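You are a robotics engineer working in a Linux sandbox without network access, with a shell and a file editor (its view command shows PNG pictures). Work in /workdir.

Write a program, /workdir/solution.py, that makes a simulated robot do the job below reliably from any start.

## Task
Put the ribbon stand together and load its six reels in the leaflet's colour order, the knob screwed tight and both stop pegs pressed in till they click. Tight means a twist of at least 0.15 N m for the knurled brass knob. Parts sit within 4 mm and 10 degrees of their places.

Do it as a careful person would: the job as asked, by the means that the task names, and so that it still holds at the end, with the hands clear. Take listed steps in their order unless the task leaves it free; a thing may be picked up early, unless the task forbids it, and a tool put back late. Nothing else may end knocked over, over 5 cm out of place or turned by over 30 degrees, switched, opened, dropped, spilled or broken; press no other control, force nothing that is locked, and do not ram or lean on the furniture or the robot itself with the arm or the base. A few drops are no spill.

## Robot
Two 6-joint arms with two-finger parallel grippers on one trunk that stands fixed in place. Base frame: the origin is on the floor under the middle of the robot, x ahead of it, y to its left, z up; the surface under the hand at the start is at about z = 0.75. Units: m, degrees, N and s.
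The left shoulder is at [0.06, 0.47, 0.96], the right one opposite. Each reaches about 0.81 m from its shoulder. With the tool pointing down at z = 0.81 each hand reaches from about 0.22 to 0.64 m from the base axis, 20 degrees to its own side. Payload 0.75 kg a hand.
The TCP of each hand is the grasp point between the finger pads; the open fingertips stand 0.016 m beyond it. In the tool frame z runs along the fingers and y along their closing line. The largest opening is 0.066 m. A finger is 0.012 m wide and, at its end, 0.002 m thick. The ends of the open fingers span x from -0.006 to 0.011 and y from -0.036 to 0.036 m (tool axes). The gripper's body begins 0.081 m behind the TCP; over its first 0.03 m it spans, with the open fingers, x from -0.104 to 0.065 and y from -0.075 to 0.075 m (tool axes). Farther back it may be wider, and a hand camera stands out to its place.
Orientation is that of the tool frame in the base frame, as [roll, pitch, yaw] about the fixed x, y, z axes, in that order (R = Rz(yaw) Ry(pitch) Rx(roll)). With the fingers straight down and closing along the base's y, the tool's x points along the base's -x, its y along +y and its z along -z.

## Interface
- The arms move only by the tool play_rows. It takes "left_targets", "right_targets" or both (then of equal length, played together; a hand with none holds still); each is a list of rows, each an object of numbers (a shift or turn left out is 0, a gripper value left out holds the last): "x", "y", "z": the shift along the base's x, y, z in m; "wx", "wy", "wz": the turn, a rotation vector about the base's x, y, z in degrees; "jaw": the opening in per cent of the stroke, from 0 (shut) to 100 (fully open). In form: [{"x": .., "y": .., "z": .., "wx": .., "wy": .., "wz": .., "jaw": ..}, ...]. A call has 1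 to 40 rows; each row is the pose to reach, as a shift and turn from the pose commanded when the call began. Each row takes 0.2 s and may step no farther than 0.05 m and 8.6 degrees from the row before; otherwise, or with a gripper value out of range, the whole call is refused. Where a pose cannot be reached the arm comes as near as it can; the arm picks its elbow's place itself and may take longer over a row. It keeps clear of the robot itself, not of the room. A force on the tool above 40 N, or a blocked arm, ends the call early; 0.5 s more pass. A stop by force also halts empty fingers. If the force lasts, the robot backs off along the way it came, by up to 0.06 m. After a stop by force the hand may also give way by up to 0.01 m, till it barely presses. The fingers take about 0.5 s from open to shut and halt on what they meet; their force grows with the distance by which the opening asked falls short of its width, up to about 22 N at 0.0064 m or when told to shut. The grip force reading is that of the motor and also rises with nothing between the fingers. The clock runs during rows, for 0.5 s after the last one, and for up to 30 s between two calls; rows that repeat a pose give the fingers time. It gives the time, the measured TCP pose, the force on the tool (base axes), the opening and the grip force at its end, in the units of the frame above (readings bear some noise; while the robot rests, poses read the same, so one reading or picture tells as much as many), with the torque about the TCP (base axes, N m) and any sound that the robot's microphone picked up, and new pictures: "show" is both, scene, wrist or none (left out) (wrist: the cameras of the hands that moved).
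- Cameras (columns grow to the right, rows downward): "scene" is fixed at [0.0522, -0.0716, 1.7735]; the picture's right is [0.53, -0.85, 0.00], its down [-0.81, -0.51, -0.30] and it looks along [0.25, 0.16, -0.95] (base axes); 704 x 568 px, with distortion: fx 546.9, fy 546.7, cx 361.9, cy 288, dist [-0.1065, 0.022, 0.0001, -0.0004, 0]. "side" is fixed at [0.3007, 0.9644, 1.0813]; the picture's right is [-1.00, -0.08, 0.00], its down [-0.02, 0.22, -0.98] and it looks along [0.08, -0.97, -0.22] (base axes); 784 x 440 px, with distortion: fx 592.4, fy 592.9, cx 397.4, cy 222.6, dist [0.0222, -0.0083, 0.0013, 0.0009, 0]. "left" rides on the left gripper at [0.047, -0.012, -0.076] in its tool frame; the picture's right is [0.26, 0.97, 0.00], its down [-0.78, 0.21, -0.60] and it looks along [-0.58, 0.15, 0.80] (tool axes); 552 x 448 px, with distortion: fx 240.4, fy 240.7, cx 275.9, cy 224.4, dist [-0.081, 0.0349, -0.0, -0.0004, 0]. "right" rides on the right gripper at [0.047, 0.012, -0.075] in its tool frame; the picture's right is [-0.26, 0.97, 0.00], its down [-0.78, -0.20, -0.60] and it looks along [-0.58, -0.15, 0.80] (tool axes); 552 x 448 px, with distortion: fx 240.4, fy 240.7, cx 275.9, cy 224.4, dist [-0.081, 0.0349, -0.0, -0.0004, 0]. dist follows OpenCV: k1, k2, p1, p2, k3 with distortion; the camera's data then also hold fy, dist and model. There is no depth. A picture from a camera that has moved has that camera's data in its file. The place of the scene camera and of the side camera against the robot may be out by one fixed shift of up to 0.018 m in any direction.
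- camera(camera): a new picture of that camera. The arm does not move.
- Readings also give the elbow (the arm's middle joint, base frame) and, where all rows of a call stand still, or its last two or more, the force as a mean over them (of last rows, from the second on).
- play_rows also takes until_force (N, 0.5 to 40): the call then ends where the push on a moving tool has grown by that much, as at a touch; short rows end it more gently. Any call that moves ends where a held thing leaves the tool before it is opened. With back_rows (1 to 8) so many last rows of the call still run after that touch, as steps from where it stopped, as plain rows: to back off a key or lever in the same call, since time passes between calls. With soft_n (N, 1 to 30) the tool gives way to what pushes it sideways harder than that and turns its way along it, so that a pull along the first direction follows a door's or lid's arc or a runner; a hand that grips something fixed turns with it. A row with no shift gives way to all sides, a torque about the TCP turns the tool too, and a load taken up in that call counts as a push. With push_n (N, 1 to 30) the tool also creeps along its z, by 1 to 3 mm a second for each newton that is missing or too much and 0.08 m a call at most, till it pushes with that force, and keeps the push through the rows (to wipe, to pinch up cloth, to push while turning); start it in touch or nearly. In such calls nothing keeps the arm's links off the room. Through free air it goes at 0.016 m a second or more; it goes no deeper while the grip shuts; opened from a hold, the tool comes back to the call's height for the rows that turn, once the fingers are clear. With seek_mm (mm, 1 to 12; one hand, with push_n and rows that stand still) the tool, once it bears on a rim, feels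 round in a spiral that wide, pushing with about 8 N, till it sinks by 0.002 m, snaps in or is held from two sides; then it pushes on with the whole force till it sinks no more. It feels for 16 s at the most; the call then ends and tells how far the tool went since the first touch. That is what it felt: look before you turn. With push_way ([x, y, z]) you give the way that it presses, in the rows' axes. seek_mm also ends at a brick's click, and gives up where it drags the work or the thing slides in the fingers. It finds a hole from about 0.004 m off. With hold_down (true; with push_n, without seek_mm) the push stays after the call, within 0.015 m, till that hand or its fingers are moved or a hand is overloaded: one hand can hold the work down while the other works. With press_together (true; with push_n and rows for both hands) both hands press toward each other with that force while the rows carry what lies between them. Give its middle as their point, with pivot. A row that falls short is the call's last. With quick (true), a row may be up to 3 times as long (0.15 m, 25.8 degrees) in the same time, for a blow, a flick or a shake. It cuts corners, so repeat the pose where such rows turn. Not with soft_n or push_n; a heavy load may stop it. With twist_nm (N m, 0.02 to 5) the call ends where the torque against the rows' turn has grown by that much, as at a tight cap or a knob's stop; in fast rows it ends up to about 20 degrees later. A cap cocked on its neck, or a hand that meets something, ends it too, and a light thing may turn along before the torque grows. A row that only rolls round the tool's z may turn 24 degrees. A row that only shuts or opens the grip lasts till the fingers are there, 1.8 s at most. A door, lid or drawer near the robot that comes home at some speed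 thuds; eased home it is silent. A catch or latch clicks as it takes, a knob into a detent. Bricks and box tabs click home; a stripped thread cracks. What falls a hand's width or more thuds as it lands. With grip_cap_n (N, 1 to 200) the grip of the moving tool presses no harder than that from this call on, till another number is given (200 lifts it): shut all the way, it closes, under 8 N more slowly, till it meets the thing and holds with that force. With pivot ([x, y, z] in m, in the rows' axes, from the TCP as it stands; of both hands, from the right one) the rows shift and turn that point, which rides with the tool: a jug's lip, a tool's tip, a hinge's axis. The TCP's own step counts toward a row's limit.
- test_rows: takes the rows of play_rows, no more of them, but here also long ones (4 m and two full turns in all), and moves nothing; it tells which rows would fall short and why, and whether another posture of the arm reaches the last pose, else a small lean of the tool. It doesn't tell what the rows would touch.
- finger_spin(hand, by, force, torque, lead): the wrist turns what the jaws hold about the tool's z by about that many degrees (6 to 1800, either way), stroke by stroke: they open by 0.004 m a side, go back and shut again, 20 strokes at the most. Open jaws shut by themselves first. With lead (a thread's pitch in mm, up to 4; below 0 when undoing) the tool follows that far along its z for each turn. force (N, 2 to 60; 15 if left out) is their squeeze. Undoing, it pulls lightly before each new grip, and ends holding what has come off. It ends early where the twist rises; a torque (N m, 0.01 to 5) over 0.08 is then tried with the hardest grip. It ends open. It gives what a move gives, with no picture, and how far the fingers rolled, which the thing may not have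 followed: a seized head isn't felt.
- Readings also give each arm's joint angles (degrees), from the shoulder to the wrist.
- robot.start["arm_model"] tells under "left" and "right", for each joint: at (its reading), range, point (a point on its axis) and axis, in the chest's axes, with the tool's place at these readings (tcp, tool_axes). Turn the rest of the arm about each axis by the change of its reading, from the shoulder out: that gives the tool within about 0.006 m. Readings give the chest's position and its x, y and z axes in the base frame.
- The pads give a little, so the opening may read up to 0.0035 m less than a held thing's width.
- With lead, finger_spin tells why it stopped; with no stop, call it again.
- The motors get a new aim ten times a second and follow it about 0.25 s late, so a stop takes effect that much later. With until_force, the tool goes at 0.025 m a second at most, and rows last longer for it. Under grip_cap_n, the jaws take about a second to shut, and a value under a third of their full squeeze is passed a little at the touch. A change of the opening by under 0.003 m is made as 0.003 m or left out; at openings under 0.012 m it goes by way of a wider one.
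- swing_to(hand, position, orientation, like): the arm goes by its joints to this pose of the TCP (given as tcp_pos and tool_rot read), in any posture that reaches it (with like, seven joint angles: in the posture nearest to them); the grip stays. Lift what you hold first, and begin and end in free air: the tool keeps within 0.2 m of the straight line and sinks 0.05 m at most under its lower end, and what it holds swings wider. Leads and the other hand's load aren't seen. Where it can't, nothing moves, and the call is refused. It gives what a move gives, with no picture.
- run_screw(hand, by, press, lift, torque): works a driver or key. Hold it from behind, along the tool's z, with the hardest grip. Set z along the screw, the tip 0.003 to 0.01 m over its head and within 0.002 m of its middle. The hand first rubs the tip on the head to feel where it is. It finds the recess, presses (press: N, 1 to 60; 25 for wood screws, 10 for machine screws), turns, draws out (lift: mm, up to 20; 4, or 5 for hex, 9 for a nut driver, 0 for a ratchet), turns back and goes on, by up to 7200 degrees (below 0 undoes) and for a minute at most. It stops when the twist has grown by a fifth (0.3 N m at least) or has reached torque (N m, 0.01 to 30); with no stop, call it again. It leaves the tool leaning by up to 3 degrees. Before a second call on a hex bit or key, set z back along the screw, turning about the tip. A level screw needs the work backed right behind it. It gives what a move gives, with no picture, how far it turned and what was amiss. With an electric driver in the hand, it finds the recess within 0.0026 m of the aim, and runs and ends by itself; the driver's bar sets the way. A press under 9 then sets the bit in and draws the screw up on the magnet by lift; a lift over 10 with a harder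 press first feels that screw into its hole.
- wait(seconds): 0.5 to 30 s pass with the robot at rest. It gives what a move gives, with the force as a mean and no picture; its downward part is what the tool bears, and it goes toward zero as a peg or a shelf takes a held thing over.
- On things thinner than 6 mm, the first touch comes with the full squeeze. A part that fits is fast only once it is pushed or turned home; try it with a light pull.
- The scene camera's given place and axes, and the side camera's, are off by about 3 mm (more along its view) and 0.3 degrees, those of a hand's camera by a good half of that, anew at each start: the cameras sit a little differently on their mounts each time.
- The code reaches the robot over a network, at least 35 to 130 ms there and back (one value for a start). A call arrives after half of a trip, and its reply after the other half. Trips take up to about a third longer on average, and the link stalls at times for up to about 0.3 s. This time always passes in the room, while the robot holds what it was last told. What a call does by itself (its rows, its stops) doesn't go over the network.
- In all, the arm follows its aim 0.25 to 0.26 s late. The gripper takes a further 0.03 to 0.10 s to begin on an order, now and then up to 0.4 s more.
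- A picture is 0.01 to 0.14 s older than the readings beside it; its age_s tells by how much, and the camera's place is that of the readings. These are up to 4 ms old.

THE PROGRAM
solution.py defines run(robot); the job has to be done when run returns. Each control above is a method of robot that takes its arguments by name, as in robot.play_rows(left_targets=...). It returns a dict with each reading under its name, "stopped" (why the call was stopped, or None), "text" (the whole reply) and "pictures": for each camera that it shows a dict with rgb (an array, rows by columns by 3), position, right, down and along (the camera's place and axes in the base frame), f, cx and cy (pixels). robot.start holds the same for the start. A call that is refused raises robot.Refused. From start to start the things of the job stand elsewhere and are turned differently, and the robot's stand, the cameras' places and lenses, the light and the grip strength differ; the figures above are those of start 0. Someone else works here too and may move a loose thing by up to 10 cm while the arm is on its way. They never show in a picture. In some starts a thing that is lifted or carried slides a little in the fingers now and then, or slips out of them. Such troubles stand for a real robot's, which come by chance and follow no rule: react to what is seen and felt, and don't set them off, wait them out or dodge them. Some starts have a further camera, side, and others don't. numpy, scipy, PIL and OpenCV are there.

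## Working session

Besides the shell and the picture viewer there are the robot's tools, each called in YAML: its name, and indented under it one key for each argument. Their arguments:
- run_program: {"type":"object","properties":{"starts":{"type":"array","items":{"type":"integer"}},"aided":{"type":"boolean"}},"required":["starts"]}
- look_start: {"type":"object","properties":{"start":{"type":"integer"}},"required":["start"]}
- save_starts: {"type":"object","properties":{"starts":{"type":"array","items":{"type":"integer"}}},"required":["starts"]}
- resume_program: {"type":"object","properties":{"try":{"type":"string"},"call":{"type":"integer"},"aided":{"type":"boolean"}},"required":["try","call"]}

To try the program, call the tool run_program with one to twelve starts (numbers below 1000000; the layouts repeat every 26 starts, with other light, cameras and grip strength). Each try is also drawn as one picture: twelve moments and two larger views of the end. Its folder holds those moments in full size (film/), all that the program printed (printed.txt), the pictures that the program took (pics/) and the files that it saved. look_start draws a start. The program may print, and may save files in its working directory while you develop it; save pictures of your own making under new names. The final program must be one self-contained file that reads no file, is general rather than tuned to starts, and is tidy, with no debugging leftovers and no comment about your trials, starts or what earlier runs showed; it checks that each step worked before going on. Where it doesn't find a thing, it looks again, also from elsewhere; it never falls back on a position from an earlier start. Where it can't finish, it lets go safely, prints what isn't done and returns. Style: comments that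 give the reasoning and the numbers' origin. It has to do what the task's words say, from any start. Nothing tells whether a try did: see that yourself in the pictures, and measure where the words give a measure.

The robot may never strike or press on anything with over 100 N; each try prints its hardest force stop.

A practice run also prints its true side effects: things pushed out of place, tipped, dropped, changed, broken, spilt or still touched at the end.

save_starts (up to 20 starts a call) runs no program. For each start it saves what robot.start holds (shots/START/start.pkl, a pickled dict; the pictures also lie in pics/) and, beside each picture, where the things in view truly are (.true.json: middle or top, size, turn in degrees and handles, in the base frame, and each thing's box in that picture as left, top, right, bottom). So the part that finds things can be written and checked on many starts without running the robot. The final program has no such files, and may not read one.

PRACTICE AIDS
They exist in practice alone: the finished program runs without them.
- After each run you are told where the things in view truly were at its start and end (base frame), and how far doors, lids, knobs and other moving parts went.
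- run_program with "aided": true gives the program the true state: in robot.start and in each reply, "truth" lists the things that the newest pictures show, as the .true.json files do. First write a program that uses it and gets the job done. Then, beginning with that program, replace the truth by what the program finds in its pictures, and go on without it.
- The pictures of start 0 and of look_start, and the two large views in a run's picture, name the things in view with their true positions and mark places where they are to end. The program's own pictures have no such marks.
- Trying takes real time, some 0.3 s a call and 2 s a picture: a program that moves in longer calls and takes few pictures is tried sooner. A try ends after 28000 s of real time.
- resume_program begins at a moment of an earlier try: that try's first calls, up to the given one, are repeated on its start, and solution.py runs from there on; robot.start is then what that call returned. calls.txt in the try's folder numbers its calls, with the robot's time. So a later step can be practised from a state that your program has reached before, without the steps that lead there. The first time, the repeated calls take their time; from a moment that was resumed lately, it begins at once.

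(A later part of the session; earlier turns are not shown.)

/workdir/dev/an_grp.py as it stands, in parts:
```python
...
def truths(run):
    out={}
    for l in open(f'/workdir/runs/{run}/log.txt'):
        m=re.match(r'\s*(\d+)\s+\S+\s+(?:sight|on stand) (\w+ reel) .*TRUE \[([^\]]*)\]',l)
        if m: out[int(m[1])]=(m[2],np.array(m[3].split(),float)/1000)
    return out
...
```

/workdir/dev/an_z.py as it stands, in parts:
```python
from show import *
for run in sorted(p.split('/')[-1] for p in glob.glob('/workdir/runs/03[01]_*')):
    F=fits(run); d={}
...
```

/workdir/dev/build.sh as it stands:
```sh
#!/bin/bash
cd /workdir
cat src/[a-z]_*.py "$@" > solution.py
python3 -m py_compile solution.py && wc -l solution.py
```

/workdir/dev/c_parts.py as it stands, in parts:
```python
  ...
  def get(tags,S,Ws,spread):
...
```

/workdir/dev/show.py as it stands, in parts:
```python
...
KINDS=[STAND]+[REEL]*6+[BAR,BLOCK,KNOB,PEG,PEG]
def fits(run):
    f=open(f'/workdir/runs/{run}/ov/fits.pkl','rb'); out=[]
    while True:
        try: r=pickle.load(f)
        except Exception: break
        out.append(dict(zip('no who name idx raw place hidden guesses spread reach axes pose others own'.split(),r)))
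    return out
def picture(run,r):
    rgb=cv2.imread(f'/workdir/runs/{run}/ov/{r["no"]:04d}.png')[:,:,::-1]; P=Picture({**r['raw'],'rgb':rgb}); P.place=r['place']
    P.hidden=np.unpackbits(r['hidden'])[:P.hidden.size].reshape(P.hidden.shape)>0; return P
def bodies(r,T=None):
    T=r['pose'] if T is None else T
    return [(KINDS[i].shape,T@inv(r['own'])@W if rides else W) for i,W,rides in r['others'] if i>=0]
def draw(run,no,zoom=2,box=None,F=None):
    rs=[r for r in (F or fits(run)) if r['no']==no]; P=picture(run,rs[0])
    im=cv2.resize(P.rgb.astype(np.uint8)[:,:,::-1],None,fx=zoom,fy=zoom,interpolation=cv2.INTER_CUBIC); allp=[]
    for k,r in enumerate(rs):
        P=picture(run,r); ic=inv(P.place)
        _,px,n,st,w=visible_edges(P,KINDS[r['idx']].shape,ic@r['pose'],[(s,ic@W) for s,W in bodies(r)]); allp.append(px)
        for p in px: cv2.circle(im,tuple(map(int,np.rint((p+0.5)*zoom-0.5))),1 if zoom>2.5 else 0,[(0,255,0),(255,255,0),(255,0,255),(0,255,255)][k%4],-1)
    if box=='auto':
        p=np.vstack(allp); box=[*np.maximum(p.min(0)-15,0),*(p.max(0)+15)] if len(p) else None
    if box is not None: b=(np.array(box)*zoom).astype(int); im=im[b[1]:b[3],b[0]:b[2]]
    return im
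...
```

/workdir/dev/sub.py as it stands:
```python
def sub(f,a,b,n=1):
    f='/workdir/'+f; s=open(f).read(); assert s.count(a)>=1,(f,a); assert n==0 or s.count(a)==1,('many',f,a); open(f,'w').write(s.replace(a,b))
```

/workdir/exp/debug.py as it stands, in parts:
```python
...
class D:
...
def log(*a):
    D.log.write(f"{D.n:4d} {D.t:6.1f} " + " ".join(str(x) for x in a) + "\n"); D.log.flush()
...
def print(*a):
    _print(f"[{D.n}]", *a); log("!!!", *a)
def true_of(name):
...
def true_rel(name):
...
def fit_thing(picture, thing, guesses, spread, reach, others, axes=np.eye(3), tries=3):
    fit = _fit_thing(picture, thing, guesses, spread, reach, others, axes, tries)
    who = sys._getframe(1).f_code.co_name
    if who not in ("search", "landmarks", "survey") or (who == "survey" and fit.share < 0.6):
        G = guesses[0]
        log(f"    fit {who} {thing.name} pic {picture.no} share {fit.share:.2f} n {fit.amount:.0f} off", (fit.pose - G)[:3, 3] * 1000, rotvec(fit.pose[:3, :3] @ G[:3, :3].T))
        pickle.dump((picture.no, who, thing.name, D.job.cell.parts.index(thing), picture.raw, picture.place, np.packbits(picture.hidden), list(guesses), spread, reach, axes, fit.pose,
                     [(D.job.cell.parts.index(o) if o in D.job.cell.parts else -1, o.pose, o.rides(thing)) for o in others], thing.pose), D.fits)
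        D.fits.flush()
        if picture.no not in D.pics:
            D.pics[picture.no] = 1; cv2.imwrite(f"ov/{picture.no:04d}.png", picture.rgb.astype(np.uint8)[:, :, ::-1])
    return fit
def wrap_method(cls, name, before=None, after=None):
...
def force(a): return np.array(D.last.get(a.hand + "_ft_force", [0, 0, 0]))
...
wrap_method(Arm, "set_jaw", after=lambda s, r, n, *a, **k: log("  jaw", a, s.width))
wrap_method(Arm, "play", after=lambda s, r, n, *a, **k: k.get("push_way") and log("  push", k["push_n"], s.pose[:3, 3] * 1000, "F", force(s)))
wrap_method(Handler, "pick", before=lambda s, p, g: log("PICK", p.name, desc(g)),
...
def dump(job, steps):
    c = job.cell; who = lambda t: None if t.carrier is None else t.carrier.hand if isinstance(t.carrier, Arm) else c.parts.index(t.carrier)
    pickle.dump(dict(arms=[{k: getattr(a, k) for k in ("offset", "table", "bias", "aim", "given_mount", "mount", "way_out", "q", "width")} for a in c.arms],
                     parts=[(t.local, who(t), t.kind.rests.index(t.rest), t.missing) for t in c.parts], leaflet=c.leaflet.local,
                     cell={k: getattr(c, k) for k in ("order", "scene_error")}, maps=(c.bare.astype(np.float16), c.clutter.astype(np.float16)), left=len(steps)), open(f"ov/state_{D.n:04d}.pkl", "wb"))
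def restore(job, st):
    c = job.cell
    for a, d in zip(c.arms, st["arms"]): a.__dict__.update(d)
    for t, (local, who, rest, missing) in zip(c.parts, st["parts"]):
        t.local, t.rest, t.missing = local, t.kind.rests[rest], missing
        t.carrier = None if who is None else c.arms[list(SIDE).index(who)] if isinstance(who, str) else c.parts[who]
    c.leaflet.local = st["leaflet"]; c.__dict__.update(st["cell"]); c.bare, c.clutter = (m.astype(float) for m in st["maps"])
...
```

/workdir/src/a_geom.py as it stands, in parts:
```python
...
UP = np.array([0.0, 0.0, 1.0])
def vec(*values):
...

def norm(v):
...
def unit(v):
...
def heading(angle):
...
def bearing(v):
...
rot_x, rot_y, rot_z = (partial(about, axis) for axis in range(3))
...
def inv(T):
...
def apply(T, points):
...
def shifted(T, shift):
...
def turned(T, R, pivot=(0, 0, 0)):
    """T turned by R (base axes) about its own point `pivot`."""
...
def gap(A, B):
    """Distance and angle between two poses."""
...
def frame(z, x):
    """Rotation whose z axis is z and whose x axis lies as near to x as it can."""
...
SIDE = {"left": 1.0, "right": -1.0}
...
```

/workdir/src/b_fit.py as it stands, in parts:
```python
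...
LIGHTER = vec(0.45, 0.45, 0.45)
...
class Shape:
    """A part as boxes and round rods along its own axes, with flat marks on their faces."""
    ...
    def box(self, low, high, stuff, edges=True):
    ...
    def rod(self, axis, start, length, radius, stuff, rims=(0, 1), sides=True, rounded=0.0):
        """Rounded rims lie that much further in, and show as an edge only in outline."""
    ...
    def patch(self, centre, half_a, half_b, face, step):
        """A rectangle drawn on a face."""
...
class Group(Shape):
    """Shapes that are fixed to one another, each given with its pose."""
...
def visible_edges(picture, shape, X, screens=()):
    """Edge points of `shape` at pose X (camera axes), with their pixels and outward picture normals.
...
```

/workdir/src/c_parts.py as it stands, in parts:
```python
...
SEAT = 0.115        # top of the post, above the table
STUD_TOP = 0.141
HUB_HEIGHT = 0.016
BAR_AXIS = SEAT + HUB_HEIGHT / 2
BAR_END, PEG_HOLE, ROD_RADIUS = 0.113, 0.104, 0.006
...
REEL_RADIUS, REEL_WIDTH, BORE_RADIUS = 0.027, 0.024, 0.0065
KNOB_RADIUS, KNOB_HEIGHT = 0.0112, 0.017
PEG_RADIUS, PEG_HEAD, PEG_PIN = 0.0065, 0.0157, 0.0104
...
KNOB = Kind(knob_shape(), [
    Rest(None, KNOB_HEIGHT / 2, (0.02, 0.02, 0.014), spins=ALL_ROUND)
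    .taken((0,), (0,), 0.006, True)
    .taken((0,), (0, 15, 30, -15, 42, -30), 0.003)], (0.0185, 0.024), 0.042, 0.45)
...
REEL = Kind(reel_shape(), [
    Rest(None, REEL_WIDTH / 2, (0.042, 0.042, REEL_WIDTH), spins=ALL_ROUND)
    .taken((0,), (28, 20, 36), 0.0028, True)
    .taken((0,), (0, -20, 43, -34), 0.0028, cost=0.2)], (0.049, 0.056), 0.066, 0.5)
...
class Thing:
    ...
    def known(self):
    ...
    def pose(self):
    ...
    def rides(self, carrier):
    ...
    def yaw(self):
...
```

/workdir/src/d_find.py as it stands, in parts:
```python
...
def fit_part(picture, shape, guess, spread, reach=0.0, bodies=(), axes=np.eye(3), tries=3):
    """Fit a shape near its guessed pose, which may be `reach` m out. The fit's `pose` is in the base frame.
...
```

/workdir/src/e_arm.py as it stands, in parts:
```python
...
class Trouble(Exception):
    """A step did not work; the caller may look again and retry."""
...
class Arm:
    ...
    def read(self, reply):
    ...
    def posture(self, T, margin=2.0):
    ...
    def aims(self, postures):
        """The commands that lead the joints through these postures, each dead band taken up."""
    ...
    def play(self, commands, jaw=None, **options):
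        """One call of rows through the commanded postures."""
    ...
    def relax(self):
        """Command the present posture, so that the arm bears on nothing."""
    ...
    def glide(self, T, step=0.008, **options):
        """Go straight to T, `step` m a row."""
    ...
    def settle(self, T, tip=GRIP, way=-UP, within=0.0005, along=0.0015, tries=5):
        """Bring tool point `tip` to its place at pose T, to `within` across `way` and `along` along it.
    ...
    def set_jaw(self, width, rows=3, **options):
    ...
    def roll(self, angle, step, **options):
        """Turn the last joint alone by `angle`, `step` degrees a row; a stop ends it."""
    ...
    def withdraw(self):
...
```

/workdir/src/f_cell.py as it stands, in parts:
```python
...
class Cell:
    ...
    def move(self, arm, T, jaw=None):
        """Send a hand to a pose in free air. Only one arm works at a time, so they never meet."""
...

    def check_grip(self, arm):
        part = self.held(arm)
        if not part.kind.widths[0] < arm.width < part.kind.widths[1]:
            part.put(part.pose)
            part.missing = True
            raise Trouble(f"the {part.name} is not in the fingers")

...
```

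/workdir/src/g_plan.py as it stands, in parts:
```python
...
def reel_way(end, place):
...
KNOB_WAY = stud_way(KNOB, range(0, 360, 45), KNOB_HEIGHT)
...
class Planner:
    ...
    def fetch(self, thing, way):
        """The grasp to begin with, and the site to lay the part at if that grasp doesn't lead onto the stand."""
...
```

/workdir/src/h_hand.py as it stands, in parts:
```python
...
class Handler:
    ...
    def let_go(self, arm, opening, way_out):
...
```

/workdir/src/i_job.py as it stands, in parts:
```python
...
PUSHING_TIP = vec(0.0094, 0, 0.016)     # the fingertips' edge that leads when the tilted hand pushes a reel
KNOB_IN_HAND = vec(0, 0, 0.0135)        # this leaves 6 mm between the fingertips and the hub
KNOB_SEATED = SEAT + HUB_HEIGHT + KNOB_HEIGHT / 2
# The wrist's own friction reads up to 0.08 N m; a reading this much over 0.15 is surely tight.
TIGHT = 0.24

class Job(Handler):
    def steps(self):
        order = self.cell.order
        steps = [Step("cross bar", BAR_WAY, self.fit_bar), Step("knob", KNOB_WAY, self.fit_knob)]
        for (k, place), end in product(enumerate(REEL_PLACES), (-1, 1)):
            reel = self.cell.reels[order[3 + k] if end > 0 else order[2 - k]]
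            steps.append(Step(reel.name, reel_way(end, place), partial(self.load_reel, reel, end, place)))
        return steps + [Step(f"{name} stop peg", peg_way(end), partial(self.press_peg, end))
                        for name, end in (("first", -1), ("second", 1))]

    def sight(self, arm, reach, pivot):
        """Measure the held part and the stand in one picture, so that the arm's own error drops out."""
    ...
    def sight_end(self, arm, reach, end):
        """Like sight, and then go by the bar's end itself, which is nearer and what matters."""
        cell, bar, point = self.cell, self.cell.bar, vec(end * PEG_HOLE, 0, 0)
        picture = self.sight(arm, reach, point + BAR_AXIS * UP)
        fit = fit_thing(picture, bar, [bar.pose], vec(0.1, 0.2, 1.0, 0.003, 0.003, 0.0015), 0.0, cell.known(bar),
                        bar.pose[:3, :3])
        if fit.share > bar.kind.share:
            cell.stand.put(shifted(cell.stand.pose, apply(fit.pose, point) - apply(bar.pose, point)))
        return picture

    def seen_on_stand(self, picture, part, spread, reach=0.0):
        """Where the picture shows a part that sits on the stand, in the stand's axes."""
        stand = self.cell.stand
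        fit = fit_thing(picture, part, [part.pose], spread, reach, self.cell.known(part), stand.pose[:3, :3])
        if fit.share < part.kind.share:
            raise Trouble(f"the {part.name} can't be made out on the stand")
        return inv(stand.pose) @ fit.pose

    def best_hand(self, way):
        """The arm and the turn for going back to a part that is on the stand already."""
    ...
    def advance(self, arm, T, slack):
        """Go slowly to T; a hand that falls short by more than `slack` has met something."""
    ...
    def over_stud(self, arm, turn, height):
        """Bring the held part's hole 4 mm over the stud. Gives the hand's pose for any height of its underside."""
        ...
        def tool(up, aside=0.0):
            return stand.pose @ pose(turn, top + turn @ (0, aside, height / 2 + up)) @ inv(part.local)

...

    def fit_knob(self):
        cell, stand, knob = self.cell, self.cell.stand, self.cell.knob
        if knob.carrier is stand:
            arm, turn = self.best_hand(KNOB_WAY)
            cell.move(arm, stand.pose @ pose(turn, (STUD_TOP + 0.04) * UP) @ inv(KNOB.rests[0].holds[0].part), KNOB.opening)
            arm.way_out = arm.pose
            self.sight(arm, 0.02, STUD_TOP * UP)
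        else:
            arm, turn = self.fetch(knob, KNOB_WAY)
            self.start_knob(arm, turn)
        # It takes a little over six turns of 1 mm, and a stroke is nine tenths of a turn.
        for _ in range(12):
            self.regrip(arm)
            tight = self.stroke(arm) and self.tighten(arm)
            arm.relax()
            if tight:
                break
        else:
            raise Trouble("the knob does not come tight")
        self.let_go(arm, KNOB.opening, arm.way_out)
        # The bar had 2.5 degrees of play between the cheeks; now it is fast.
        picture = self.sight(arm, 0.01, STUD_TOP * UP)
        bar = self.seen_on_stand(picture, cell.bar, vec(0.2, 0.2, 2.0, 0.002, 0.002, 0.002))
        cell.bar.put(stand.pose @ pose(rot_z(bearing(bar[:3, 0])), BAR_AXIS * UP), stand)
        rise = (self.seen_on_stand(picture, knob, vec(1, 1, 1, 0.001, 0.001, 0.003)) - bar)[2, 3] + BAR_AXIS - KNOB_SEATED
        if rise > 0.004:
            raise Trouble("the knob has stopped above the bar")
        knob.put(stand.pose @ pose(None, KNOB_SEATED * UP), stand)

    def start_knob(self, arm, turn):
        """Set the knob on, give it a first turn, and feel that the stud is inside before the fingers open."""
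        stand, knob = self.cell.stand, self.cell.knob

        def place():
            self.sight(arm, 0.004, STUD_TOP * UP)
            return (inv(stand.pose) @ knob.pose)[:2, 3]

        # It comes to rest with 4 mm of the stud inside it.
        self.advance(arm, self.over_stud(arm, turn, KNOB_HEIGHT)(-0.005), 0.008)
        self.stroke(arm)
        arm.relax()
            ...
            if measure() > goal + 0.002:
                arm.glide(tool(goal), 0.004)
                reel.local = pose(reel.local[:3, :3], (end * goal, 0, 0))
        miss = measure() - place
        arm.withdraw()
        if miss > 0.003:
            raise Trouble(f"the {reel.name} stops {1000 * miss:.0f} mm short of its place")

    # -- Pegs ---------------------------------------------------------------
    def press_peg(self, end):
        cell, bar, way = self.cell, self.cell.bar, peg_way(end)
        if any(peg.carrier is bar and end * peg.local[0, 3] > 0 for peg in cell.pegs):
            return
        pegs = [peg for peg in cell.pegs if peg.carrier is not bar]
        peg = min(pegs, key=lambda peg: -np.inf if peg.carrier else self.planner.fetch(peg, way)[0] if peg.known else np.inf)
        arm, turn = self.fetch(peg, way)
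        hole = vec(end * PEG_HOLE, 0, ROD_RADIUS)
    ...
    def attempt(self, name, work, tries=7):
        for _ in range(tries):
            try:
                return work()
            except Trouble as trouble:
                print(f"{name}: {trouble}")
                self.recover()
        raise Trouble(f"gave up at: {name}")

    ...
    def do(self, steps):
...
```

```bash
cd /workdir/dev; cat > an_stand.py <<'EOF'
from show import *
import re
def truths(run):
    out={}
    for l in open(f'/workdir/runs/{run}/log.txt'):
        m=re.match(r'\s*(\d+)\s+\S+\s+(?:sight|on stand) (\w+ reel|cross bar|knob) .*TRUE \[([^\]]*)\] y(\S+) t(\d+)',l)
        if m: out[int(m[1])]=(m[2],np.array(m[3].split(),float)/1000,int(m[5]))
    return out
def stand(a=0.0996,b=0.0495,top=0.023,low=0.0035,c=0.0119,d=0.0169):
    shape = Shape()
    shape.box((-a, -b, low), (a, b, top), "walnut")
    shape.box((-c, -d, top), (c, d, SEAT), "walnut")
    shape.box((-c, -d, SEAT), (c, -0.011, SEAT + 0.006), "walnut")
    shape.box((-c, 0.011, SEAT), (c, d, SEAT + 0.006), "walnut")
    shape.patch((0, -0.035, top), (0.0405, 0, 0), (0, 0.0072, 0), UP, -LIGHTER)
    shape.patch((0, -b, 0.013), (0.0405, 0, 0), (0, 0, 0.007), vec(0, -1, 0), -LIGHTER)
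    return shape.rod(2, (0, 0, SEAT), STUD_TOP - SEAT, 0.0028, "steel", rims=(1,))
data=[]
for run in sorted(p.split('/')[-1] for p in glob.glob('/workdir/runs/03[01]_*')):
    F=fits(run)
    for no,(name,t,tilt) in truths(run).items():
        s=[r for r in F if r['no']==no and r['name']=='stand']; a=[r for r in F if r['no']==no and r['name']==name]
        if not s or not a or ('reel' not in name and (t[2]<0.15 or tilt>4)): continue
        if 'reel' in name and name.split()[0] not in('green','yellow') : continue
        if 'reel' in name and (abs(t[0])<0.085 or not run.endswith('24') and no not in (648,651,654,737,740)): continue
        s,a=s[0],a[0]; P=picture(run,s); X=a['pose']
        if name=='knob': X=fit_part(P,KNOB.shape,a['guesses'][0],a['spread'],0,bodies(a),a['axes']).pose
        data.append((name if 'reel' not in name else 'reel',P,s,X,t,bodies(s)))
for kw in ({},dict(a=.099,b=.049),dict(a=.1,b=.05),dict(top=.0225),dict(top=.0235),dict(low=.003),dict(low=.0042),dict(c=.0116,d=.0166),dict(c=.0122,d=.0172)):
    S=stand(**kw); res={}
    for name,P,s,X,t,B in data:
        f=fit_part(P,S,s['pose'],s['spread'],0,B); e=((inv(f.pose)@X)[:3,3]-t)*1000
        cam=(inv(f.pose)@P.place)[:3,3]-t; u=unit(cam*(1,1,0))
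        res.setdefault(name,[]).append((e@u,e@np.cross(UP,u),e[2],f.share*100))
    print(kw,{k:(len(v),np.round(np.mean(v,0),1).tolist(),np.round(np.std(v,0)[:3],1).tolist()) for k,v in res.items()})
EOF
python3 an_stand.py
```

```text
{} {'cross bar': (30, [0.4, -0.2, 2.1, 91.0], [0.8, 0.5, 1.5]), 'knob': (17, [0.6, 0.1, 1.1, 89.2], [0.8, 0.6, 0.6]), 'reel': (13, [2.3, -0.4, 0.6, 91.2], [1.0, 1.0, 0.6])}
{'a': 0.099, 'b': 0.049} {'cross bar': (30, [0.0, -0.4, 1.3, 84.0], [0.9, 0.5, 1.9]), 'knob': (17, [0.3, 0.1, -0.2, 86.9], [0.9, 0.6, 0.7]), 'reel': (13, [1.1, -0.6, 0.1, 87.8], [1.0, 1.0, 0.9])}
{'a': 0.1, 'b': 0.05} {'cross bar': (30, [0.7, -0.2, 3.1, 94.6], [0.7, 0.6, 1.3]), 'knob': (17, [1.0, 0.2, 2.2, 89.7], [0.8, 0.6, 0.7]), 'reel': (13, [3.2, -0.3, 1.1, 92.2], [1.4, 1.1, 0.9])}
{'top': 0.0225} {'cross bar': (30, [0.2, -0.3, 1.8, 90.8], [0.8, 0.5, 1.5]), 'knob': (17, [0.4, 0.1, 0.7, 89.1], [0.8, 0.5, 0.6]), 'reel': (13, [2.1, -0.5, 0.6, 89.6], [1.0, 1.0, 0.7])}
{'top': 0.0235} {'cross bar': (30, [0.5, -0.2, 2.4, 91.0], [0.9, 0.6, 1.6]), 'knob': (17, [0.9, 0.1, 1.6, 88.9], [0.8, 0.6, 0.6]), 'reel': (13, [2.5, -0.4, 0.5, 92.2], [1.1, 1.0, 0.7])}
{'low': 0.003} {'cross bar': (30, [0.4, -0.2, 2.1, 91.0], [0.8, 0.5, 1.5]), 'knob': (17, [0.6, 0.1, 1.1, 89.0], [0.8, 0.6, 0.6]), 'reel': (13, [2.4, -0.4, 0.6, 91.4], [1.0, 1.0, 0.6])}
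{'low': 0.0042} {'cross bar': (30, [0.4, -0.2, 2.1, 91.0], [0.8, 0.5, 1.5]), 'knob': (17, [0.6, 0.1, 1.1, 89.1], [0.8, 0.6, 0.6]), 'reel': (13, [2.2, -0.4, 0.5, 90.9], [1.1, 1.0, 0.6])}
{'c': 0.0116, 'd': 0.0166} {'cross bar': (30, [0.1, -0.2, 1.7, 90.3], [0.8, 0.6, 1.6]), 'knob': (17, [0.5, 0.1, 1.1, 89.2], [0.8, 0.6, 0.6]), 'reel': (13, [1.9, -0.4, 0.4, 86.8], [1.2, 1.0, 0.8])}
{'c': 0.0122, 'd': 0.0172} {'cross bar': (30, [0.6, -0.3, 2.5, 89.5], [0.9, 0.5, 1.6]), 'knob': (17, [1.0, 0.2, 1.2, 87.0], [0.9, 0.5, 0.6]), 'reel': (13, [3.0, -0.5, 0.8, 90.1], [1.1, 1.2, 0.9])}
```

```bash
cd /workdir/dev; python3 - <<'EOF'
src=open('an_stand.py').read().split("for kw in")[0].replace("data.append((name if 'reel' not in name else 'reel',P,s,X,t,bodies(s)))","data.append((name if 'reel' not in name else 'reel',P,s,a,t,bodies(s)))")
exec(src)
S=stand(a=.1,b=.05,c=.012,d=.017)
for k,dk in ((1.0,0),(0.99,0),(0.98,0),(0.97,0),(1.0,0.02),(1.0,-0.02)):
    res={}
    for name,P0,s,a,t,B in data:
        P=copy.copy(P0); P.K=P0.K.copy(); P.K[0,0]*=k; P.K[1,1]*=k; P.dist=P0.dist.copy(); P.dist[0]=(P.dist[0]+dk)*k*k; P.dist[1]*=k**4
        fa=fit_part(P,KINDS[a['idx']].shape,a['pose'],a['spread']*(1,1,1,3,3,3),0,bodies(a),a['axes']); X=fa.pose
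        f=fit_part(P,S,s['pose'],s['spread']*(2,2,1,1,1,4),0,B); e=((inv(f.pose)@X)[:3,3]-t)*1000
        cam=(inv(f.pose)@P.place)[:3,3]-t; u=unit(cam*(1,1,0))
        res.setdefault(name,[]).append((e@u,e@np.cross(UP,u),e[2],f.share*100,fa.share*100))
    print(k,dk,{k:(np.round(np.mean(v,0),1).tolist(),np.round(np.std(v,0)[:3],1).tolist()) for k,v in res.items()})
EOF
```

```text
1.0 0 {'cross bar': ([0.9, -0.3, 3.3, 94.1, 93.3], [0.7, 0.6, 1.3]), 'knob': ([0.6, 0.3, 1.6, 89.2, 96.9], [0.9, 0.6, 0.6]), 'reel': ([3.5, -0.3, 1.1, 93.0, 87.8], [1.3, 1.2, 0.8])}
0.99 0 {'cross bar': ([0.6, -0.2, 2.7, 93.7, 93.5], [0.6, 0.6, 1.1]), 'knob': ([0.5, 0.4, 1.1, 90.0, 97.2], [0.9, 0.6, 0.6]), 'reel': ([2.6, -0.4, 1.1, 91.8, 87.9], [1.1, 1.1, 0.9])}
0.98 0 {'cross bar': ([0.2, -0.2, 2.0, 93.3, 93.8], [0.7, 0.5, 1.2]), 'knob': ([0.5, 0.5, 0.5, 89.5, 97.3], [0.9, 0.6, 0.7]), 'reel': ([1.9, -0.4, 0.8, 91.0, 87.8], [1.1, 0.9, 0.7])}
0.97 0 {'cross bar': ([-0.5, -0.1, 1.0, 91.8, 94.2], [0.6, 0.5, 1.0]), 'knob': ([0.8, 0.7, 0.0, 86.1, 97.3], [0.5, 0.7, 0.8]), 'reel': ([1.2, 0.1, 1.0, 86.2, 87.8], [1.3, 1.2, 1.1])}
1.0 0.02 {'cross bar': ([0.9, -0.2, 4.3, 92.9, 93.6], [0.7, 0.8, 1.3]), 'knob': ([1.2, 0.3, 3.8, 90.4, 97.1], [1.0, 0.9, 0.7]), 'reel': ([4.5, -0.6, 2.2, 91.4, 88.0], [1.4, 1.8, 0.5])}
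1.0 -0.02 {'cross bar': ([1.0, -0.2, 2.4, 91.6, 93.5], [1.0, 0.5, 1.7]), 'knob': ([0.1, 0.1, -0.7, 86.4, 97.3], [1.0, 0.6, 0.6]), 'reel': ([2.0, -0.0, 0.4, 91.4, 87.8], [1.7, 0.6, 1.6])}
```

```bash
cd /workdir; cat > /tmp/e2.py <<'EOF'
import sys,re; sys.path.insert(0,'/workdir/dev')
from sub import sub
sub('src/c_parts.py','KNOB_RADIUS, KNOB_HEIGHT = 0.0112, 0.017','KNOB_RADIUS, KNOB_HEIGHT = 0.0113, 0.017')
s=open('src/i_job.py').read()
a=s.index('    def fit_knob(self):'); b=s.index('    # -- Pegs ---')
new='''    def fit_knob(self):
        cell, stand, knob = self.cell, self.cell.stand, self.cell.knob
        if knob.carrier is stand:
            arm, turn = self.best_hand(KNOB_WAY)
            cell.move(arm, stand.pose @ pose(turn, (STUD_TOP + 0.04) * UP) @ inv(KNOB_HOLD), KNOB.opening)
            arm.way_out = arm.pose
            self.sight(arm, 0.02, STUD_TOP * UP)
        else:
            arm, turn = self.fetch(knob, KNOB_WAY)
            self.start_knob(arm, turn)
        # A fingertip that rubs on the hub could feign the stop, so two grips in a row must find the knob tight.
        tight = 0
        for _ in range(14):
            self.regrip(arm)
            tight = tight + 1 if (tight or self.stroke(arm)) and self.tighten(arm) else 0
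            arm.relax()
            if tight == 2:
                break
        else:
            raise Trouble("the knob does not come tight")
        knob.put(stand.pose @ pose(None, KNOB_SEATED * UP), stand)
        self.let_go(arm, KNOB.opening, arm.way_out)
        # The bar had 2.5 degrees of play between the cheeks; now it is fast.
        picture = self.sight(arm, 0.01, STUD_TOP * UP)
        bar = self.seen_on_stand(picture, cell.bar, [cell.bar.pose], vec(0.2, 0.2, 2.0, 0.002, 0.002, 0.002))
        cell.bar.put(stand.pose @ pose(rot_z(bearing(bar[:3, 0])), BAR_AXIS * UP), stand)
        cell.bar.firm = knob.firm = True

    def start_knob(self, arm, turn):
        """Set the knob on, give it a first turn, and try it with a light pull."""
        stand, knob = self.cell.stand, self.cell.knob

        def height():
            self.sight(arm, 0.006, STUD_TOP * UP)
            return (inv(stand.pose) @ knob.pose)[2, 3]

        self.advance(arm, self.over_stud(arm, turn, KNOB_HEIGHT)(-0.005), 0.008)
        if height() > KNOB_PERCHED + 0.003:
            raise Trouble("the knob does not go onto the stud")
        rise = 0.0
        try:
            self.stroke(arm)
            arm.relax()
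            before, T = height(), arm.pose
            arm.glide(shifted(T, 0.006 * UP), 0.003)
            rise = height() - before
            if rise > 0.003:
                raise Trouble("the knob's thread does not take")
            arm.glide(T, 0.003)
        finally:
            # In doubt it counts as fast, so that the hand never carries off the stand by it.
            if rise <= 0.003 and knob.carrier is arm:
                knob.put(stand.pose @ pose(None, (KNOB_PERCHED - KNOB_PITCH / 2) * UP), stand)

    def regrip(self, arm):
        """Open, roll the wrist back to the start of its range, and shut again with the knob in the middle of the pads."""
        knob = self.cell.knob
        arm.set_jaw(KNOB.opening)
        arm.roll(165 * SIDE[arm.hand] - arm.aim[5], 20)
        for _ in range(2):
            self.sight(arm, 0.01, STUD_TOP * UP)
            R = frame(-UP, arm.pose[:3, 0])
            T = pose(R, knob.pose[:3, 3] - R @ KNOB_HOLD[:3, 3])
            far = gap(arm.pose, T)[0] > 0.006
            arm.settle(T, within=0.001, tries=3)
            if not far:
                break
        arm.way_out = shifted(arm.pose, 0.04 * UP)
        arm.set_jaw(0.0)
        self.cell.check_grip(arm, knob)

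    def stroke(self, arm):
        """Turn the knob clockwise to the end of the wrist's range; tells whether the twist rose on the way.

        The hand goes round the knob's axis, which lies 4 mm off its own. Left to itself the stand
        would turn at 0.12 N m, so near the stop the hand presses it down, and the calls are short.
        """
        knob, T = self.cell.knob, arm.pose
        middle = (inv(T) @ knob.pose)[:3, 3] * (1, 0, 1)
        postures = [arm.posture(T @ turned(pose(None, KNOB_PITCH * angle / 360 * UP), rot_z(angle), middle))
                    for angle in np.arange(7.0, 163.0 + SIDE[arm.hand] * arm.q[5], 7.0)]
        postures = [q for q in postures if q is not None]
        while postures:
            free = knob.carrier is not arm and knob.local[2, 3] > KNOB_SEATED + 1.3 * KNOB_PITCH
            count, before = 23 if free else 6, arm.q[5]
            reply = arm.play(arm.aims(postures[:count]), twist_nm=0.1, **({} if free else {"push_n": 10}))
            del postures[:count]
            self.cell.check_grip(arm, knob)
            if knob.carrier is not arm:
                knob.local = pose(None, max(KNOB_SEATED, knob.local[2, 3] - KNOB_PITCH * abs(arm.q[5] - before) / 360) * UP)
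            if reply["stopped"] or arm.torque[2] > 0.15:
                return True
        return False

    def tighten(self, arm):
        """The stop is stiff: a few degrees more must bring the twist, or else it wasn't the stop."""
        for _ in range(5):
            arm.roll(-SIDE[arm.hand] * 3.0, 1.5, push_n=12)
            if arm.torque[2] >= TIGHT:
                return True
        return False

    # -- Reels --------------------------------------------------------------
    def load_reel(self, reel, end, place):
        bar, way = self.cell.bar, reel_way(end, place)
        if reel.carrier is bar:
            held = REEL.rests[0].holds[0].part
            arm, turn = self.best_hand(way)
        else:
            arm, turn = self.fetch(reel, way)
            self.thread_reel(arm, turn, end)
            held = reel.local
            reel.put(bar.pose @ pose(turn, (0, 0, -REEL_SAG) + (inv(bar.pose) @ reel.pose)[:3, 3] * (1, 0, 0)), bar)
            arm.set_jaw(REEL.opening)
        self.push_reel(arm, reel, turn @ held[:3, :3].T, end, place)
        reel.firm = True

    def thread_reel(self, arm, turn, end):
        """The bar's chamfer takes up 2.8 mm. The reel goes on till its outer face is 11 mm past the bar's end."""
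        cell, reel, tip = self.cell, self.cell.held(arm), vec(end * BAR_END, 0, BAR_AXIS)

        def tool(x, aside=np.zeros(3)):
            return cell.bar.pose @ pose(turn, (end * x, 0, 0) + turn @ aside) @ inv(reel.local)

        cell.move(arm, tool(0.16))
        arm.way_out = arm.pose
        self.sight(arm, 0.02, tip)
        for _ in range(3):
            arm.settle(tool(0.132, self.dither), reel.local[:3, 3], -end * cell.bar.pose[:3, 0], within=0.0007, tries=3)
            self.sight(arm, 0.004, tip)
            if norm((inv(tool(0.132, self.dither) @ reel.local) @ reel.pose)[:2, 3]) < 0.0012:
                break
        self.advance(arm, tool(0.112, self.dither), 0.004)
        self.advance(arm, tool(0.090), 0.004)
        self.sight(arm, 0.004, tip)
        if norm((inv(cell.bar.pose) @ reel.pose)[:3, 3] - (end * 0.090, 0, 0)) > 0.005:
            raise Trouble(f"the {reel.name} does not go onto the bar")
        arm.relax()

    def push_reel(self, arm, reel, turn, end, place):
        """With the fingertips astride the bar, push the reel to its place; it can't be drawn back, so in stages."""
        cell, bar = self.cell, self.cell.bar
        along = end * bar.pose[:3, 0]

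        def tool(x):
            """The hand that touches a reel whose middle is at x."""
            return bar.pose @ pose(turn, (end * (x + REEL_WIDTH / 2), 0, 0) - turn @ PUSHING_TIP)

        def put(x):
            reel.local = pose(reel.local[:3, :3], (end * x, 0, -REEL_SAG))

        def measure():
            picture = self.sight(arm, 0.006, vec(end * place, 0, BAR_AXIS))
            guesses = [shifted(reel.pose, shift * along) for shift in (0.0, -0.004, 0.004, 0.008)]
            x = end * self.seen_on_stand(picture, reel, guesses, vec(2, 2, 2, 0.005, 0.0015, 0.0015))[0, 3]
            put(x)
            return x

        if arm.way_out is None:
            cell.move(arm, tool(0.125), 0.024)
            self.sight(arm, 0.02, vec(end * BAR_END, 0, BAR_AXIS))
        arm.way_out = tool(0.125)
        arm.glide(tool(end * reel.local[0, 3] + 0.015))
        arm.set_jaw(0.024)
        x = measure()
        if x > place + 0.002:
            goal = min(x - 0.001, place + 0.006)
            arm.glide(tool(goal), 0.004)
            put(goal)
            x = measure()
        # Once the fingertips touch the reel, it goes as far as they do.
        for _ in range(4):
            if x > place + 0.0015:
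                arm.glide(shifted(arm.pose, (place + 0.0005 - x) * along), 0.002)
                put(place + 0.0005)
                x = measure()
        arm.withdraw()
        if x > place + 0.003:
            raise Trouble(f"the {reel.name} stops {1000 * (x - place):.0f} mm short of its place")

'''
s=s[:a]+new+s[b:]
open('src/i_job.py','w').write(s)
sub('src/i_job.py','''KNOB_IN_HAND = vec(0, 0, 0.0135)        # this leaves 6 mm between the fingertips and the hub
KNOB_SEATED = SEAT + HUB_HEIGHT + KNOB_HEIGHT / 2
''','''REEL_SAG = BORE_RADIUS - ROD_RADIUS     # a reel hangs on the bar
KNOB_HOLD = KNOB.rests[0].holds[0].part
# The knob's middle when 4 mm of the stud are inside it and its thread begins, and when it bears on the hub.
KNOB_PERCHED, KNOB_SEATED = STUD_TOP - 0.004 + KNOB_HEIGHT / 2, SEAT + HUB_HEIGHT + KNOB_HEIGHT / 2
KNOB_PITCH = 0.001
''')
sub('src/i_job.py','''class Job(Handler):
''','''class Job(Handler):
    dither = np.zeros(3)        # each retry aims 1 mm to another side, in case the pictures have a steady error

''')
sub('src/i_job.py','''    def seen_on_stand(self, picture, part, spread, reach=0.0):''','''    def seen_on_stand(self, picture, part, guesses, spread):''')
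sub('src/i_job.py','''fit = fit_thing(picture, part, [part.pose], spread, reach, self.cell.known(part), stand.pose[:3, :3])''','''fit = fit_thing(picture, part, guesses, spread, 0.0, self.cell.known(part), stand.pose[:3, :3])''')
sub('src/i_job.py','''top + turn @ (0, aside, height / 2 + up)) @ inv(part.local)''','''top + turn @ (self.dither + (0, aside, height / 2 + up))) @ inv(part.local)''')
sub('src/i_job.py','''        for _ in range(tries):
            try:
                return work()''','''        for retry in range(tries):
            self.dither = 0.001 * heading(137.5 * retry) * (retry > 1)
            try:
                return work()''')
sub('src/i_job.py','''        fit = fit_thing(picture, bar, [bar.pose], vec(0.1, 0.2, 1.0, 0.003, 0.003, 0.0015), 0.0, cell.known(bar),
                        bar.pose[:3, :3])
        if fit.share > bar.kind.share:''','''        fit = fit_part(picture, bar.shape, bar.pose, vec(0.1, 0.1, 0.3, 0.0015, 0.0015, 0.001),
                       bodies=[(thing.shape, thing.pose) for thing in cell.known(bar)], axes=bar.pose[:3, :3])
        if fit.share > bar.kind.share:''')
sub('src/f_cell.py','''    def check_grip(self, arm):
        part = self.held(arm)
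''','''    def check_grip(self, arm, part=None):
        part = part or self.held(arm)
''')
sub('exp/debug.py','''t.kind.rests.index(t.rest), t.missing) for t in c.parts]''','''t.kind.rests.index(t.rest), t.missing, t.firm) for t in c.parts]''')
sub('exp/debug.py','''    for t, (local, who, rest, missing) in zip(c.parts, st["parts"]):
        t.local, t.rest, t.missing = local, t.kind.rests[rest], missing''','''    for t, (local, who, rest, missing, *firm) in zip(c.parts, st["parts"]):
        t.local, t.rest, t.missing, t.firm = local, t.kind.rests[rest], missing, any(firm)''')
sub('exp/debug.py','''wrap_method(Arm, "play", after=lambda s, r, n, *a, **k: k.get("push_way") and log("  push", k["push_n"], s.pose[:3, 3] * 1000, "F", force(s)))''',
'''def played(s, r, n, *a, **k):
    if k.get("push_way"): log("  push", k["push_n"], s.pose[:3, 3] * 1000, "F", force(s))
    if k.get("twist_nm"): log("  wind", k.get("push_n"), f"q6 {s.q[5]:.0f} tq", s.torque[2], "F", force(s), "w", s.width, apply(s.pose, KNOB_HOLD[:3, 3]) * 1000, f"h {D.job.cell.knob.local[2,3]*1000:.1f}")
wrap_method(Arm, "play", after=played)
def regripped(s, r, n, a):
    t = true_of("stand"); log("  regrip", f"stand {s.cell.stand.pose[:3,3]*1000} {s.cell.stand.yaw():.1f}", "knob in tool", (inv(a.pose) @ s.cell.knob.pose)[:3, 3] * 1000, "TRUE", true_rel("knob"), true_rel("stand"))
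wrap_method(Job, "regrip", after=regripped)''')
sub('exp/debug.py','''[(D.job.cell.parts.index(o) if o in D.job.cell.parts else -1, o.pose, o.rides(thing)) for o in others]''','''[(D.job.cell.parts.index(o) if o in D.job.cell.parts else -1, o.pose, o.rides(thing) * (1 + o.firm)) for o in others]''')
sub('dev/show.py','''        _,px,n,st,w=visible_edges(P,KINDS[r['idx']].shape,ic@r['pose'],[(s,ic@W) for s,W in bodies(r)]); allp.append(px)''','''        firm=[(KINDS[i].shape,inv(r['own'])@W) for i,W,rides in r['others'] if rides==2]
        S=Group([(KINDS[r['idx']].shape,np.eye(4))]+firm) if firm else KINDS[r['idx']].shape
        _,px,n,st,w=visible_edges(P,S,ic@r['pose'],[(s,ic@W) for s,W in bodies(r)]); allp.append(px)''')
sub('dev/show.py','''for i,W,rides in r['others'] if i>=0]''','''for i,W,rides in r['others'] if i>=0 and rides<2]''')
EOF
python3 /tmp/e2.py && dev/build.sh exp/debug.py; cat > dev/st.sh <<'EOF'
#!/bin/bash
# st.sh RUN : steps and troubles of each start, compact
for d in /workdir/runs/$1_start*; do echo "## $(basename $d) $(tail -1 $d/log.txt | awk '{print $1, $2}')"; grep -E "STEP|!!!|Traceback|REFUSED" $d/log.txt | awk '{ if ($3=="===") {printf "%s@%s ", $5, $1} else {printf "\n    %s\n", substr($0,1,170)} } END {print ""}'; done
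EOF
chmod +x dev/st.sh
```

```text
2441 solution.py
```

run_program:
  starts: [24,13,10,0]
  aided: true

```text
start 24: the program ran to its end; ended at 1425 s after 1076 calls; force stops 0; side effects: none; picture: runs/032_start24/film.png
truly, at the start (base frame, m): ribbon stand base middle [0.498, 0.205, 0.82], turned 81.0 degrees; cross bar middle [0.264, 0.002, 0.758], turned -93.0 degrees; purple ribbon reel middle [0.366, 0.127, 0.762], turned -115.0 degrees; blue ribbon reel middle [0.56, 0.431, 0.762], turned -168.0 degrees; green ribbon reel middle [0.366, -0.107, 0.762], turned 96.0 degrees; yellow ribbon reel middle [0.328, 0.359, 0.762], turned 79.0 degrees; pink ribbon reel middle [0.545, -0.023, 0.762], turned -25.0 degrees; red ribbon reel middle [0.528, -0.123, 0.762], turned 174.0 degrees; knurled brass knob middle [0.413, 0.062, 0.758], turned -6.0 degrees; stop peg middle [0.47, 0.021, 0.756], turned 102.0 degrees; stop peg middle [0.438, -0.095, 0.756], turned 15.0 degrees; peg block middle [0.35, 0.025, 0.758], turned -90.0 degrees; spacer strip middle [0.37, -0.35, 0.754], turned -88.0 degrees; purple album page middle [0.545, -0.34, 0.77], turned -89.0 degrees; spacer strip middle [0.37, -0.403, 0.754], turned -91.0 degrees; spacer strip middle [0.37, -0.456, 0.754], turned -89.0 degrees
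truly, at the end (base frame, m): ribbon stand base middle [0.425, 0.301, 0.82], turned 62.0 degrees; cross bar middle [0.425, 0.301, 0.873], turned -121.0 degrees; purple ribbon reel middle [0.383, 0.233, 0.872], turned 149.0 degrees; blue ribbon reel middle [0.397, 0.255, 0.872], turned 149.0 degrees; green ribbon reel middle [0.41, 0.276, 0.872], turned -31.0 degrees; yellow ribbon reel middle [0.439, 0.324, 0.872], turned -15.0 degrees; pink ribbon reel middle [0.453, 0.347, 0.872], turned 149.0 degrees; red ribbon reel middle [0.465, 0.367, 0.872], turned 158.0 degrees; knurled brass knob middle [0.425, 0.301, 0.889], turned 18.0 degrees; stop peg middle [0.37, 0.212, 0.881], turned -111.0 degrees; stop peg middle [0.479, 0.389, 0.881], turned -23.0 degrees; teal t-shirt middle [0.412, 0.552, 0.772], its own corners (two of the hem, then the upper outer ends) [[0.361, 0.545, 0.755], [0.38, 0.554, 0.752], [0.45, 0.495, 0.751], [0.328, 0.63, 0.751]], the middle of its top edge [0.46, 0.597, 0.752], 23% lying open; album back board middle [0.37, -0.65, 0.788], turned -90.0 degrees; spacer strip middle [0.37, -0.509, 0.754], turned -92.0 degrees; spacer strip middle [0.37, -0.456, 0.754], turned -89.0 degrees; spacer strip middle [0.37, -0.403, 0.754], turned -91.0 degrees
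[306] knob: the knob does not come tight
[779] first stop peg: the stop peg does not find its hole
[921] second stop peg: the stop peg does not click
[947] second stop peg: the stop peg does not click
[971] second stop peg: the stop peg does not click
[1013] second stop peg: the stop peg does not click
[1076] Done: the stand is together, loaded and pegged.
calls 1076 t 1425 cpu 88

start 13: the program ran to its end; ended at 1404 s after 931 calls; force stops 0; side effects: none; picture: runs/032_start13/film.png
truly, at the start (base frame, m): ribbon stand base middle [0.449, 0.119, 0.82], turned -98.0 degrees; cross bar middle [0.271, 0.085, 0.758], turned 108.0 degrees; purple ribbon reel middle [0.303, 0.29, 0.762], turned 132.0 degrees; blue ribbon reel middle [0.521, 0.436, 0.762], turned -2.0 degrees; green ribbon reel middle [0.476, -0.083, 0.762], turned 178.0 degrees; yellow ribbon reel middle [0.528, 0.304, 0.762], turned -8.0 degrees; pink ribbon reel middle [0.287, -0.154, 0.762], turned 77.0 degrees; red ribbon reel middle [0.388, -0.176, 0.762], turned -8.0 degrees; knurled brass knob middle [0.417, -0.076, 0.758], turned 102.0 degrees; stop peg middle [0.277, 0.36, 0.756], turned -144.0 degrees; stop peg middle [0.555, 0.066, 0.756], turned -70.0 degrees; peg block middle [0.35, 0.025, 0.758], turned -90.0 degrees; spacer strip middle [0.37, -0.35, 0.754], turned -88.0 degrees; purple album page middle [0.545, -0.34, 0.77], turned -89.0 degrees; spacer strip middle [0.37, -0.403, 0.754], turned -91.0 degrees; spacer strip middle [0.37, -0.456, 0.754], turned -89.0 degrees
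truly, at the end (base frame, m): ribbon stand base middle [0.464, 0.15, 0.82], turned -126.0 degrees; cross bar middle [0.464, 0.151, 0.873], turned 53.0 degrees; purple ribbon reel middle [0.509, 0.211, 0.872], turned 143.0 degrees; blue ribbon reel middle [0.495, 0.192, 0.872], turned -37.0 degrees; green ribbon reel middle [0.479, 0.171, 0.872], turned -37.0 degrees; yellow ribbon reel middle [0.447, 0.128, 0.872], turned 143.0 degrees; pink ribbon reel middle [0.432, 0.109, 0.872], turned 143.0 degrees; red ribbon reel middle [0.415, 0.086, 0.872], turned -37.0 degrees; knurled brass knob middle [0.464, 0.15, 0.889], turned 112.0 degrees; stop peg middle [0.595, 0.368, 0.757], turned -99.0 degrees; stop peg middle [0.555, 0.066, 0.756], turned -70.0 degrees; teal t-shirt middle [0.413, 0.552, 0.772], its own corners (two of the hem, then the upper outer ends) [[0.361, 0.545, 0.755], [0.38, 0.553, 0.752], [0.45, 0.495, 0.751], [0.328, 0.63, 0.751]], the middle of its top edge [0.46, 0.596, 0.752], 23% lying open; album back board middle [0.37, -0.65, 0.788], turned -90.0 degrees; spacer strip middle [0.37, -0.509, 0.754], turned -92.0 degrees; spacer strip middle [0.37, -0.456, 0.754], turned -89.0 degrees; spacer strip middle [0.37, -0.403, 0.754], turned -91.0 degrees
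[72] knob: the knob is not where it was
[360] yellow reel: the stand is not where it was
[609] first stop peg: the stop peg does not find its hole
[689] first stop peg: the stop peg does not find its hole
[727] first stop peg: the stop peg does not find its hole
[790] first stop peg: the stop peg does not find its hole
[860] first stop peg: the stop peg does not find its hole
[889] first stop peg: the stop peg does not click
[920] first stop peg: the stop peg does not click
[922] gave up at: first stop peg
[931] Not done: first stop peg, second stop peg
calls 931 t 1404 cpu 98

start 10: the program ran to its end; ended at 1699 s after 1331 calls; force stops 0; side effects: none; picture: runs/032_start10/film.png
truly, at the start (base frame, m): ribbon stand base middle [0.528, 0.184, 0.82], turned 87.0 degrees; cross bar middle [0.337, 0.23, 0.758], turned 101.0 degrees; purple ribbon reel middle [0.322, -0.028, 0.762], turned 37.0 degrees; blue ribbon reel middle [0.38, 0.398, 0.762], turned 94.0 degrees; green ribbon reel middle [0.425, -0.126, 0.762], turned 7.0 degrees; yellow ribbon reel middle [0.571, 0.37, 0.762], turned 21.0 degrees; pink ribbon reel middle [0.451, -0.027, 0.762], turned -98.0 degrees; red ribbon reel middle [0.581, -0.087, 0.762], turned -28.0 degrees; knurled brass knob middle [0.53, 0.036, 0.758], turned 27.0 degrees; stop peg middle [0.34, -0.109, 0.756], turned 165.0 degrees; stop peg middle [0.609, -0.181, 0.756], turned 7.0 degrees; peg block middle [0.4, 0.075, 0.758], turned -90.0 degrees; spacer strip middle [0.42, -0.3, 0.754], turned -88.0 degrees; spacer strip middle [0.42, -0.353, 0.754], turned -91.0 degrees; spacer strip middle [0.42, -0.406, 0.754], turned -89.0 degrees; purple album page middle [0.595, -0.29, 0.77], turned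 -89.0 degrees
truly, at the end (base frame, m): ribbon stand base middle [0.499, 0.172, 0.82], turned 57.0 degrees; cross bar middle [0.499, 0.171, 0.873], turned 56.0 degrees; purple ribbon reel middle [0.454, 0.104, 0.871], turned -130.0 degrees; blue ribbon reel middle [0.468, 0.124, 0.871], turned -34.0 degrees; green ribbon reel middle [0.482, 0.146, 0.871], turned -127.0 degrees; yellow ribbon reel middle [0.514, 0.194, 0.871], turned 146.0 degrees; pink ribbon reel middle [0.527, 0.214, 0.871], turned -34.0 degrees; red ribbon reel middle [0.543, 0.238, 0.871], turned 146.0 degrees; knurled brass knob middle [0.499, 0.172, 0.889], turned -33.0 degrees; stop peg middle [0.421, -0.02, 0.756], turned -45.0 degrees; stop peg middle [0.609, -0.181, 0.756], turned 7.0 degrees; album back board middle [0.42, -0.6, 0.788], turned -90.0 degrees; teal t-shirt middle [0.462, 0.602, 0.772], its own corners (two of the hem, then the upper outer ends) [[0.411, 0.595, 0.755], [0.43, 0.604, 0.752], [0.5, 0.545, 0.751], [0.378, 0.68, 0.751]], the middle of its top edge [0.51, 0.647, 0.752], 23% lying open; spacer strip middle [0.42, -0.459, 0.754], turned -92.0 degrees; spacer strip middle [0.42, -0.406, 0.754], turned -89.0 degrees; blue album page middle [0.595, -0.6, 0.77], turned -88.0 degrees
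[205] knob: the stand is not where it was
[416] knob: the knob does not come tight
[623] knob: the knob does not come tight
[1016] first stop peg: the stop peg does not find its hole
[1062] first stop peg: the stop peg does not find its hole
[1117] first stop peg: the stop peg does not find its hole
[1175] first stop peg: the stop peg does not find its hole
[1193] first stop peg: the stop peg is not where it was
[1263] first stop peg: the stop peg does not find its hole
[1319] first stop peg: the stop peg does not find its hole
[1321] gave up at: first stop peg
[1331] Not done: first stop peg, second stop peg
calls 1331 t 1699 cpu 107

start 0: the program ran to its end; ended at 1184 s after 770 calls; force stops 0; side effects: none; picture: runs/032_start0/film.png
truly, at the start (base frame, m): ribbon stand base middle [0.495, 0.116, 0.82], turned 77.0 degrees; cross bar middle [0.269, 0.06, 0.758], turned -83.0 degrees; purple ribbon reel middle [0.266, 0.238, 0.762], turned 24.0 degrees; blue ribbon reel middle [0.328, 0.352, 0.762], turned -144.0 degrees; green ribbon reel middle [0.439, -0.048, 0.762], turned 98.0 degrees; yellow ribbon reel middle [0.426, 0.286, 0.762], turned 48.0 degrees; pink ribbon reel middle [0.285, -0.155, 0.762], turned -135.0 degrees; red ribbon reel middle [0.614, -0.18, 0.762], turned -173.0 degrees; knurled brass knob middle [0.338, -0.075, 0.758], turned 79.0 degrees; stop peg middle [0.378, 0.145, 0.756], turned -35.0 degrees; stop peg middle [0.427, -0.214, 0.756], turned 11.0 degrees; peg block middle [0.35, 0.025, 0.758], turned -90.0 degrees; spacer strip middle [0.37, -0.35, 0.754], turned -88.0 degrees; spacer strip middle [0.37, -0.403, 0.754], turned -91.0 degrees; ribbon stand leaflet middle [0.707, 0.097, 0.883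], turned -91.0 degrees; purple album page middle [0.545, -0.34, 0.77], turned -89.0 degrees
truly, at the end (base frame, m): ribbon stand base middle [0.466, 0.134, 0.82], turned 80.0 degrees; cross bar middle [0.466, 0.135, 0.873], turned -101.0 degrees; purple ribbon reel middle [0.452, 0.062, 0.871], turned 169.0 degrees; blue ribbon reel middle [0.457, 0.086, 0.871], turned -11.0 degrees; green ribbon reel middle [0.461, 0.11, 0.871], turned 158.0 degrees; yellow ribbon reel middle [0.471, 0.161, 0.871], turned 169.0 degrees; pink ribbon reel middle [0.475, 0.185, 0.872], turned -11.0 degrees; red ribbon reel middle [0.48, 0.211, 0.872], turned 158.0 degrees; knurled brass knob middle [0.466, 0.134, 0.889], turned -33.0 degrees; stop peg middle [0.566, 0.146, 0.757], turned 3.0 degrees; stop peg middle [0.338, -0.247, 0.755], turned 16.0 degrees; teal t-shirt middle [0.413, 0.552, 0.772], its own corners (two of the hem, then the upper outer ends) [[0.361, 0.545, 0.755], [0.38, 0.553, 0.752], [0.45, 0.495, 0.751], [0.328, 0.63, 0.751]], the middle of its top edge [0.46, 0.596, 0.752], 23% lying open; album back board middle [0.37, -0.65, 0.788], turned -90.0 degrees; spacer strip middle [0.37, -0.509, 0.754], turned -92.0 degrees; spacer strip middle [0.37, -0.456, 0.754], turned -89.0 degrees; spacer strip middle [0.37, -0.403, 0.754], turned -91.0 degrees
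[637] first stop peg: the stop peg does not find its hole
[677] first stop peg: the stop peg does not click
[685] first stop peg: the stop peg is not where it was
[744] first stop peg: the stop peg does not click
[752] first stop peg: the stop peg is not where it was
[759] first stop peg: the stop peg is not where it was
[766] first stop peg: the stop peg is not where it was
[769] gave up at: first stop peg
[770] Not done: first stop peg, second stop peg
calls 770 t 1184 cpu 97
```

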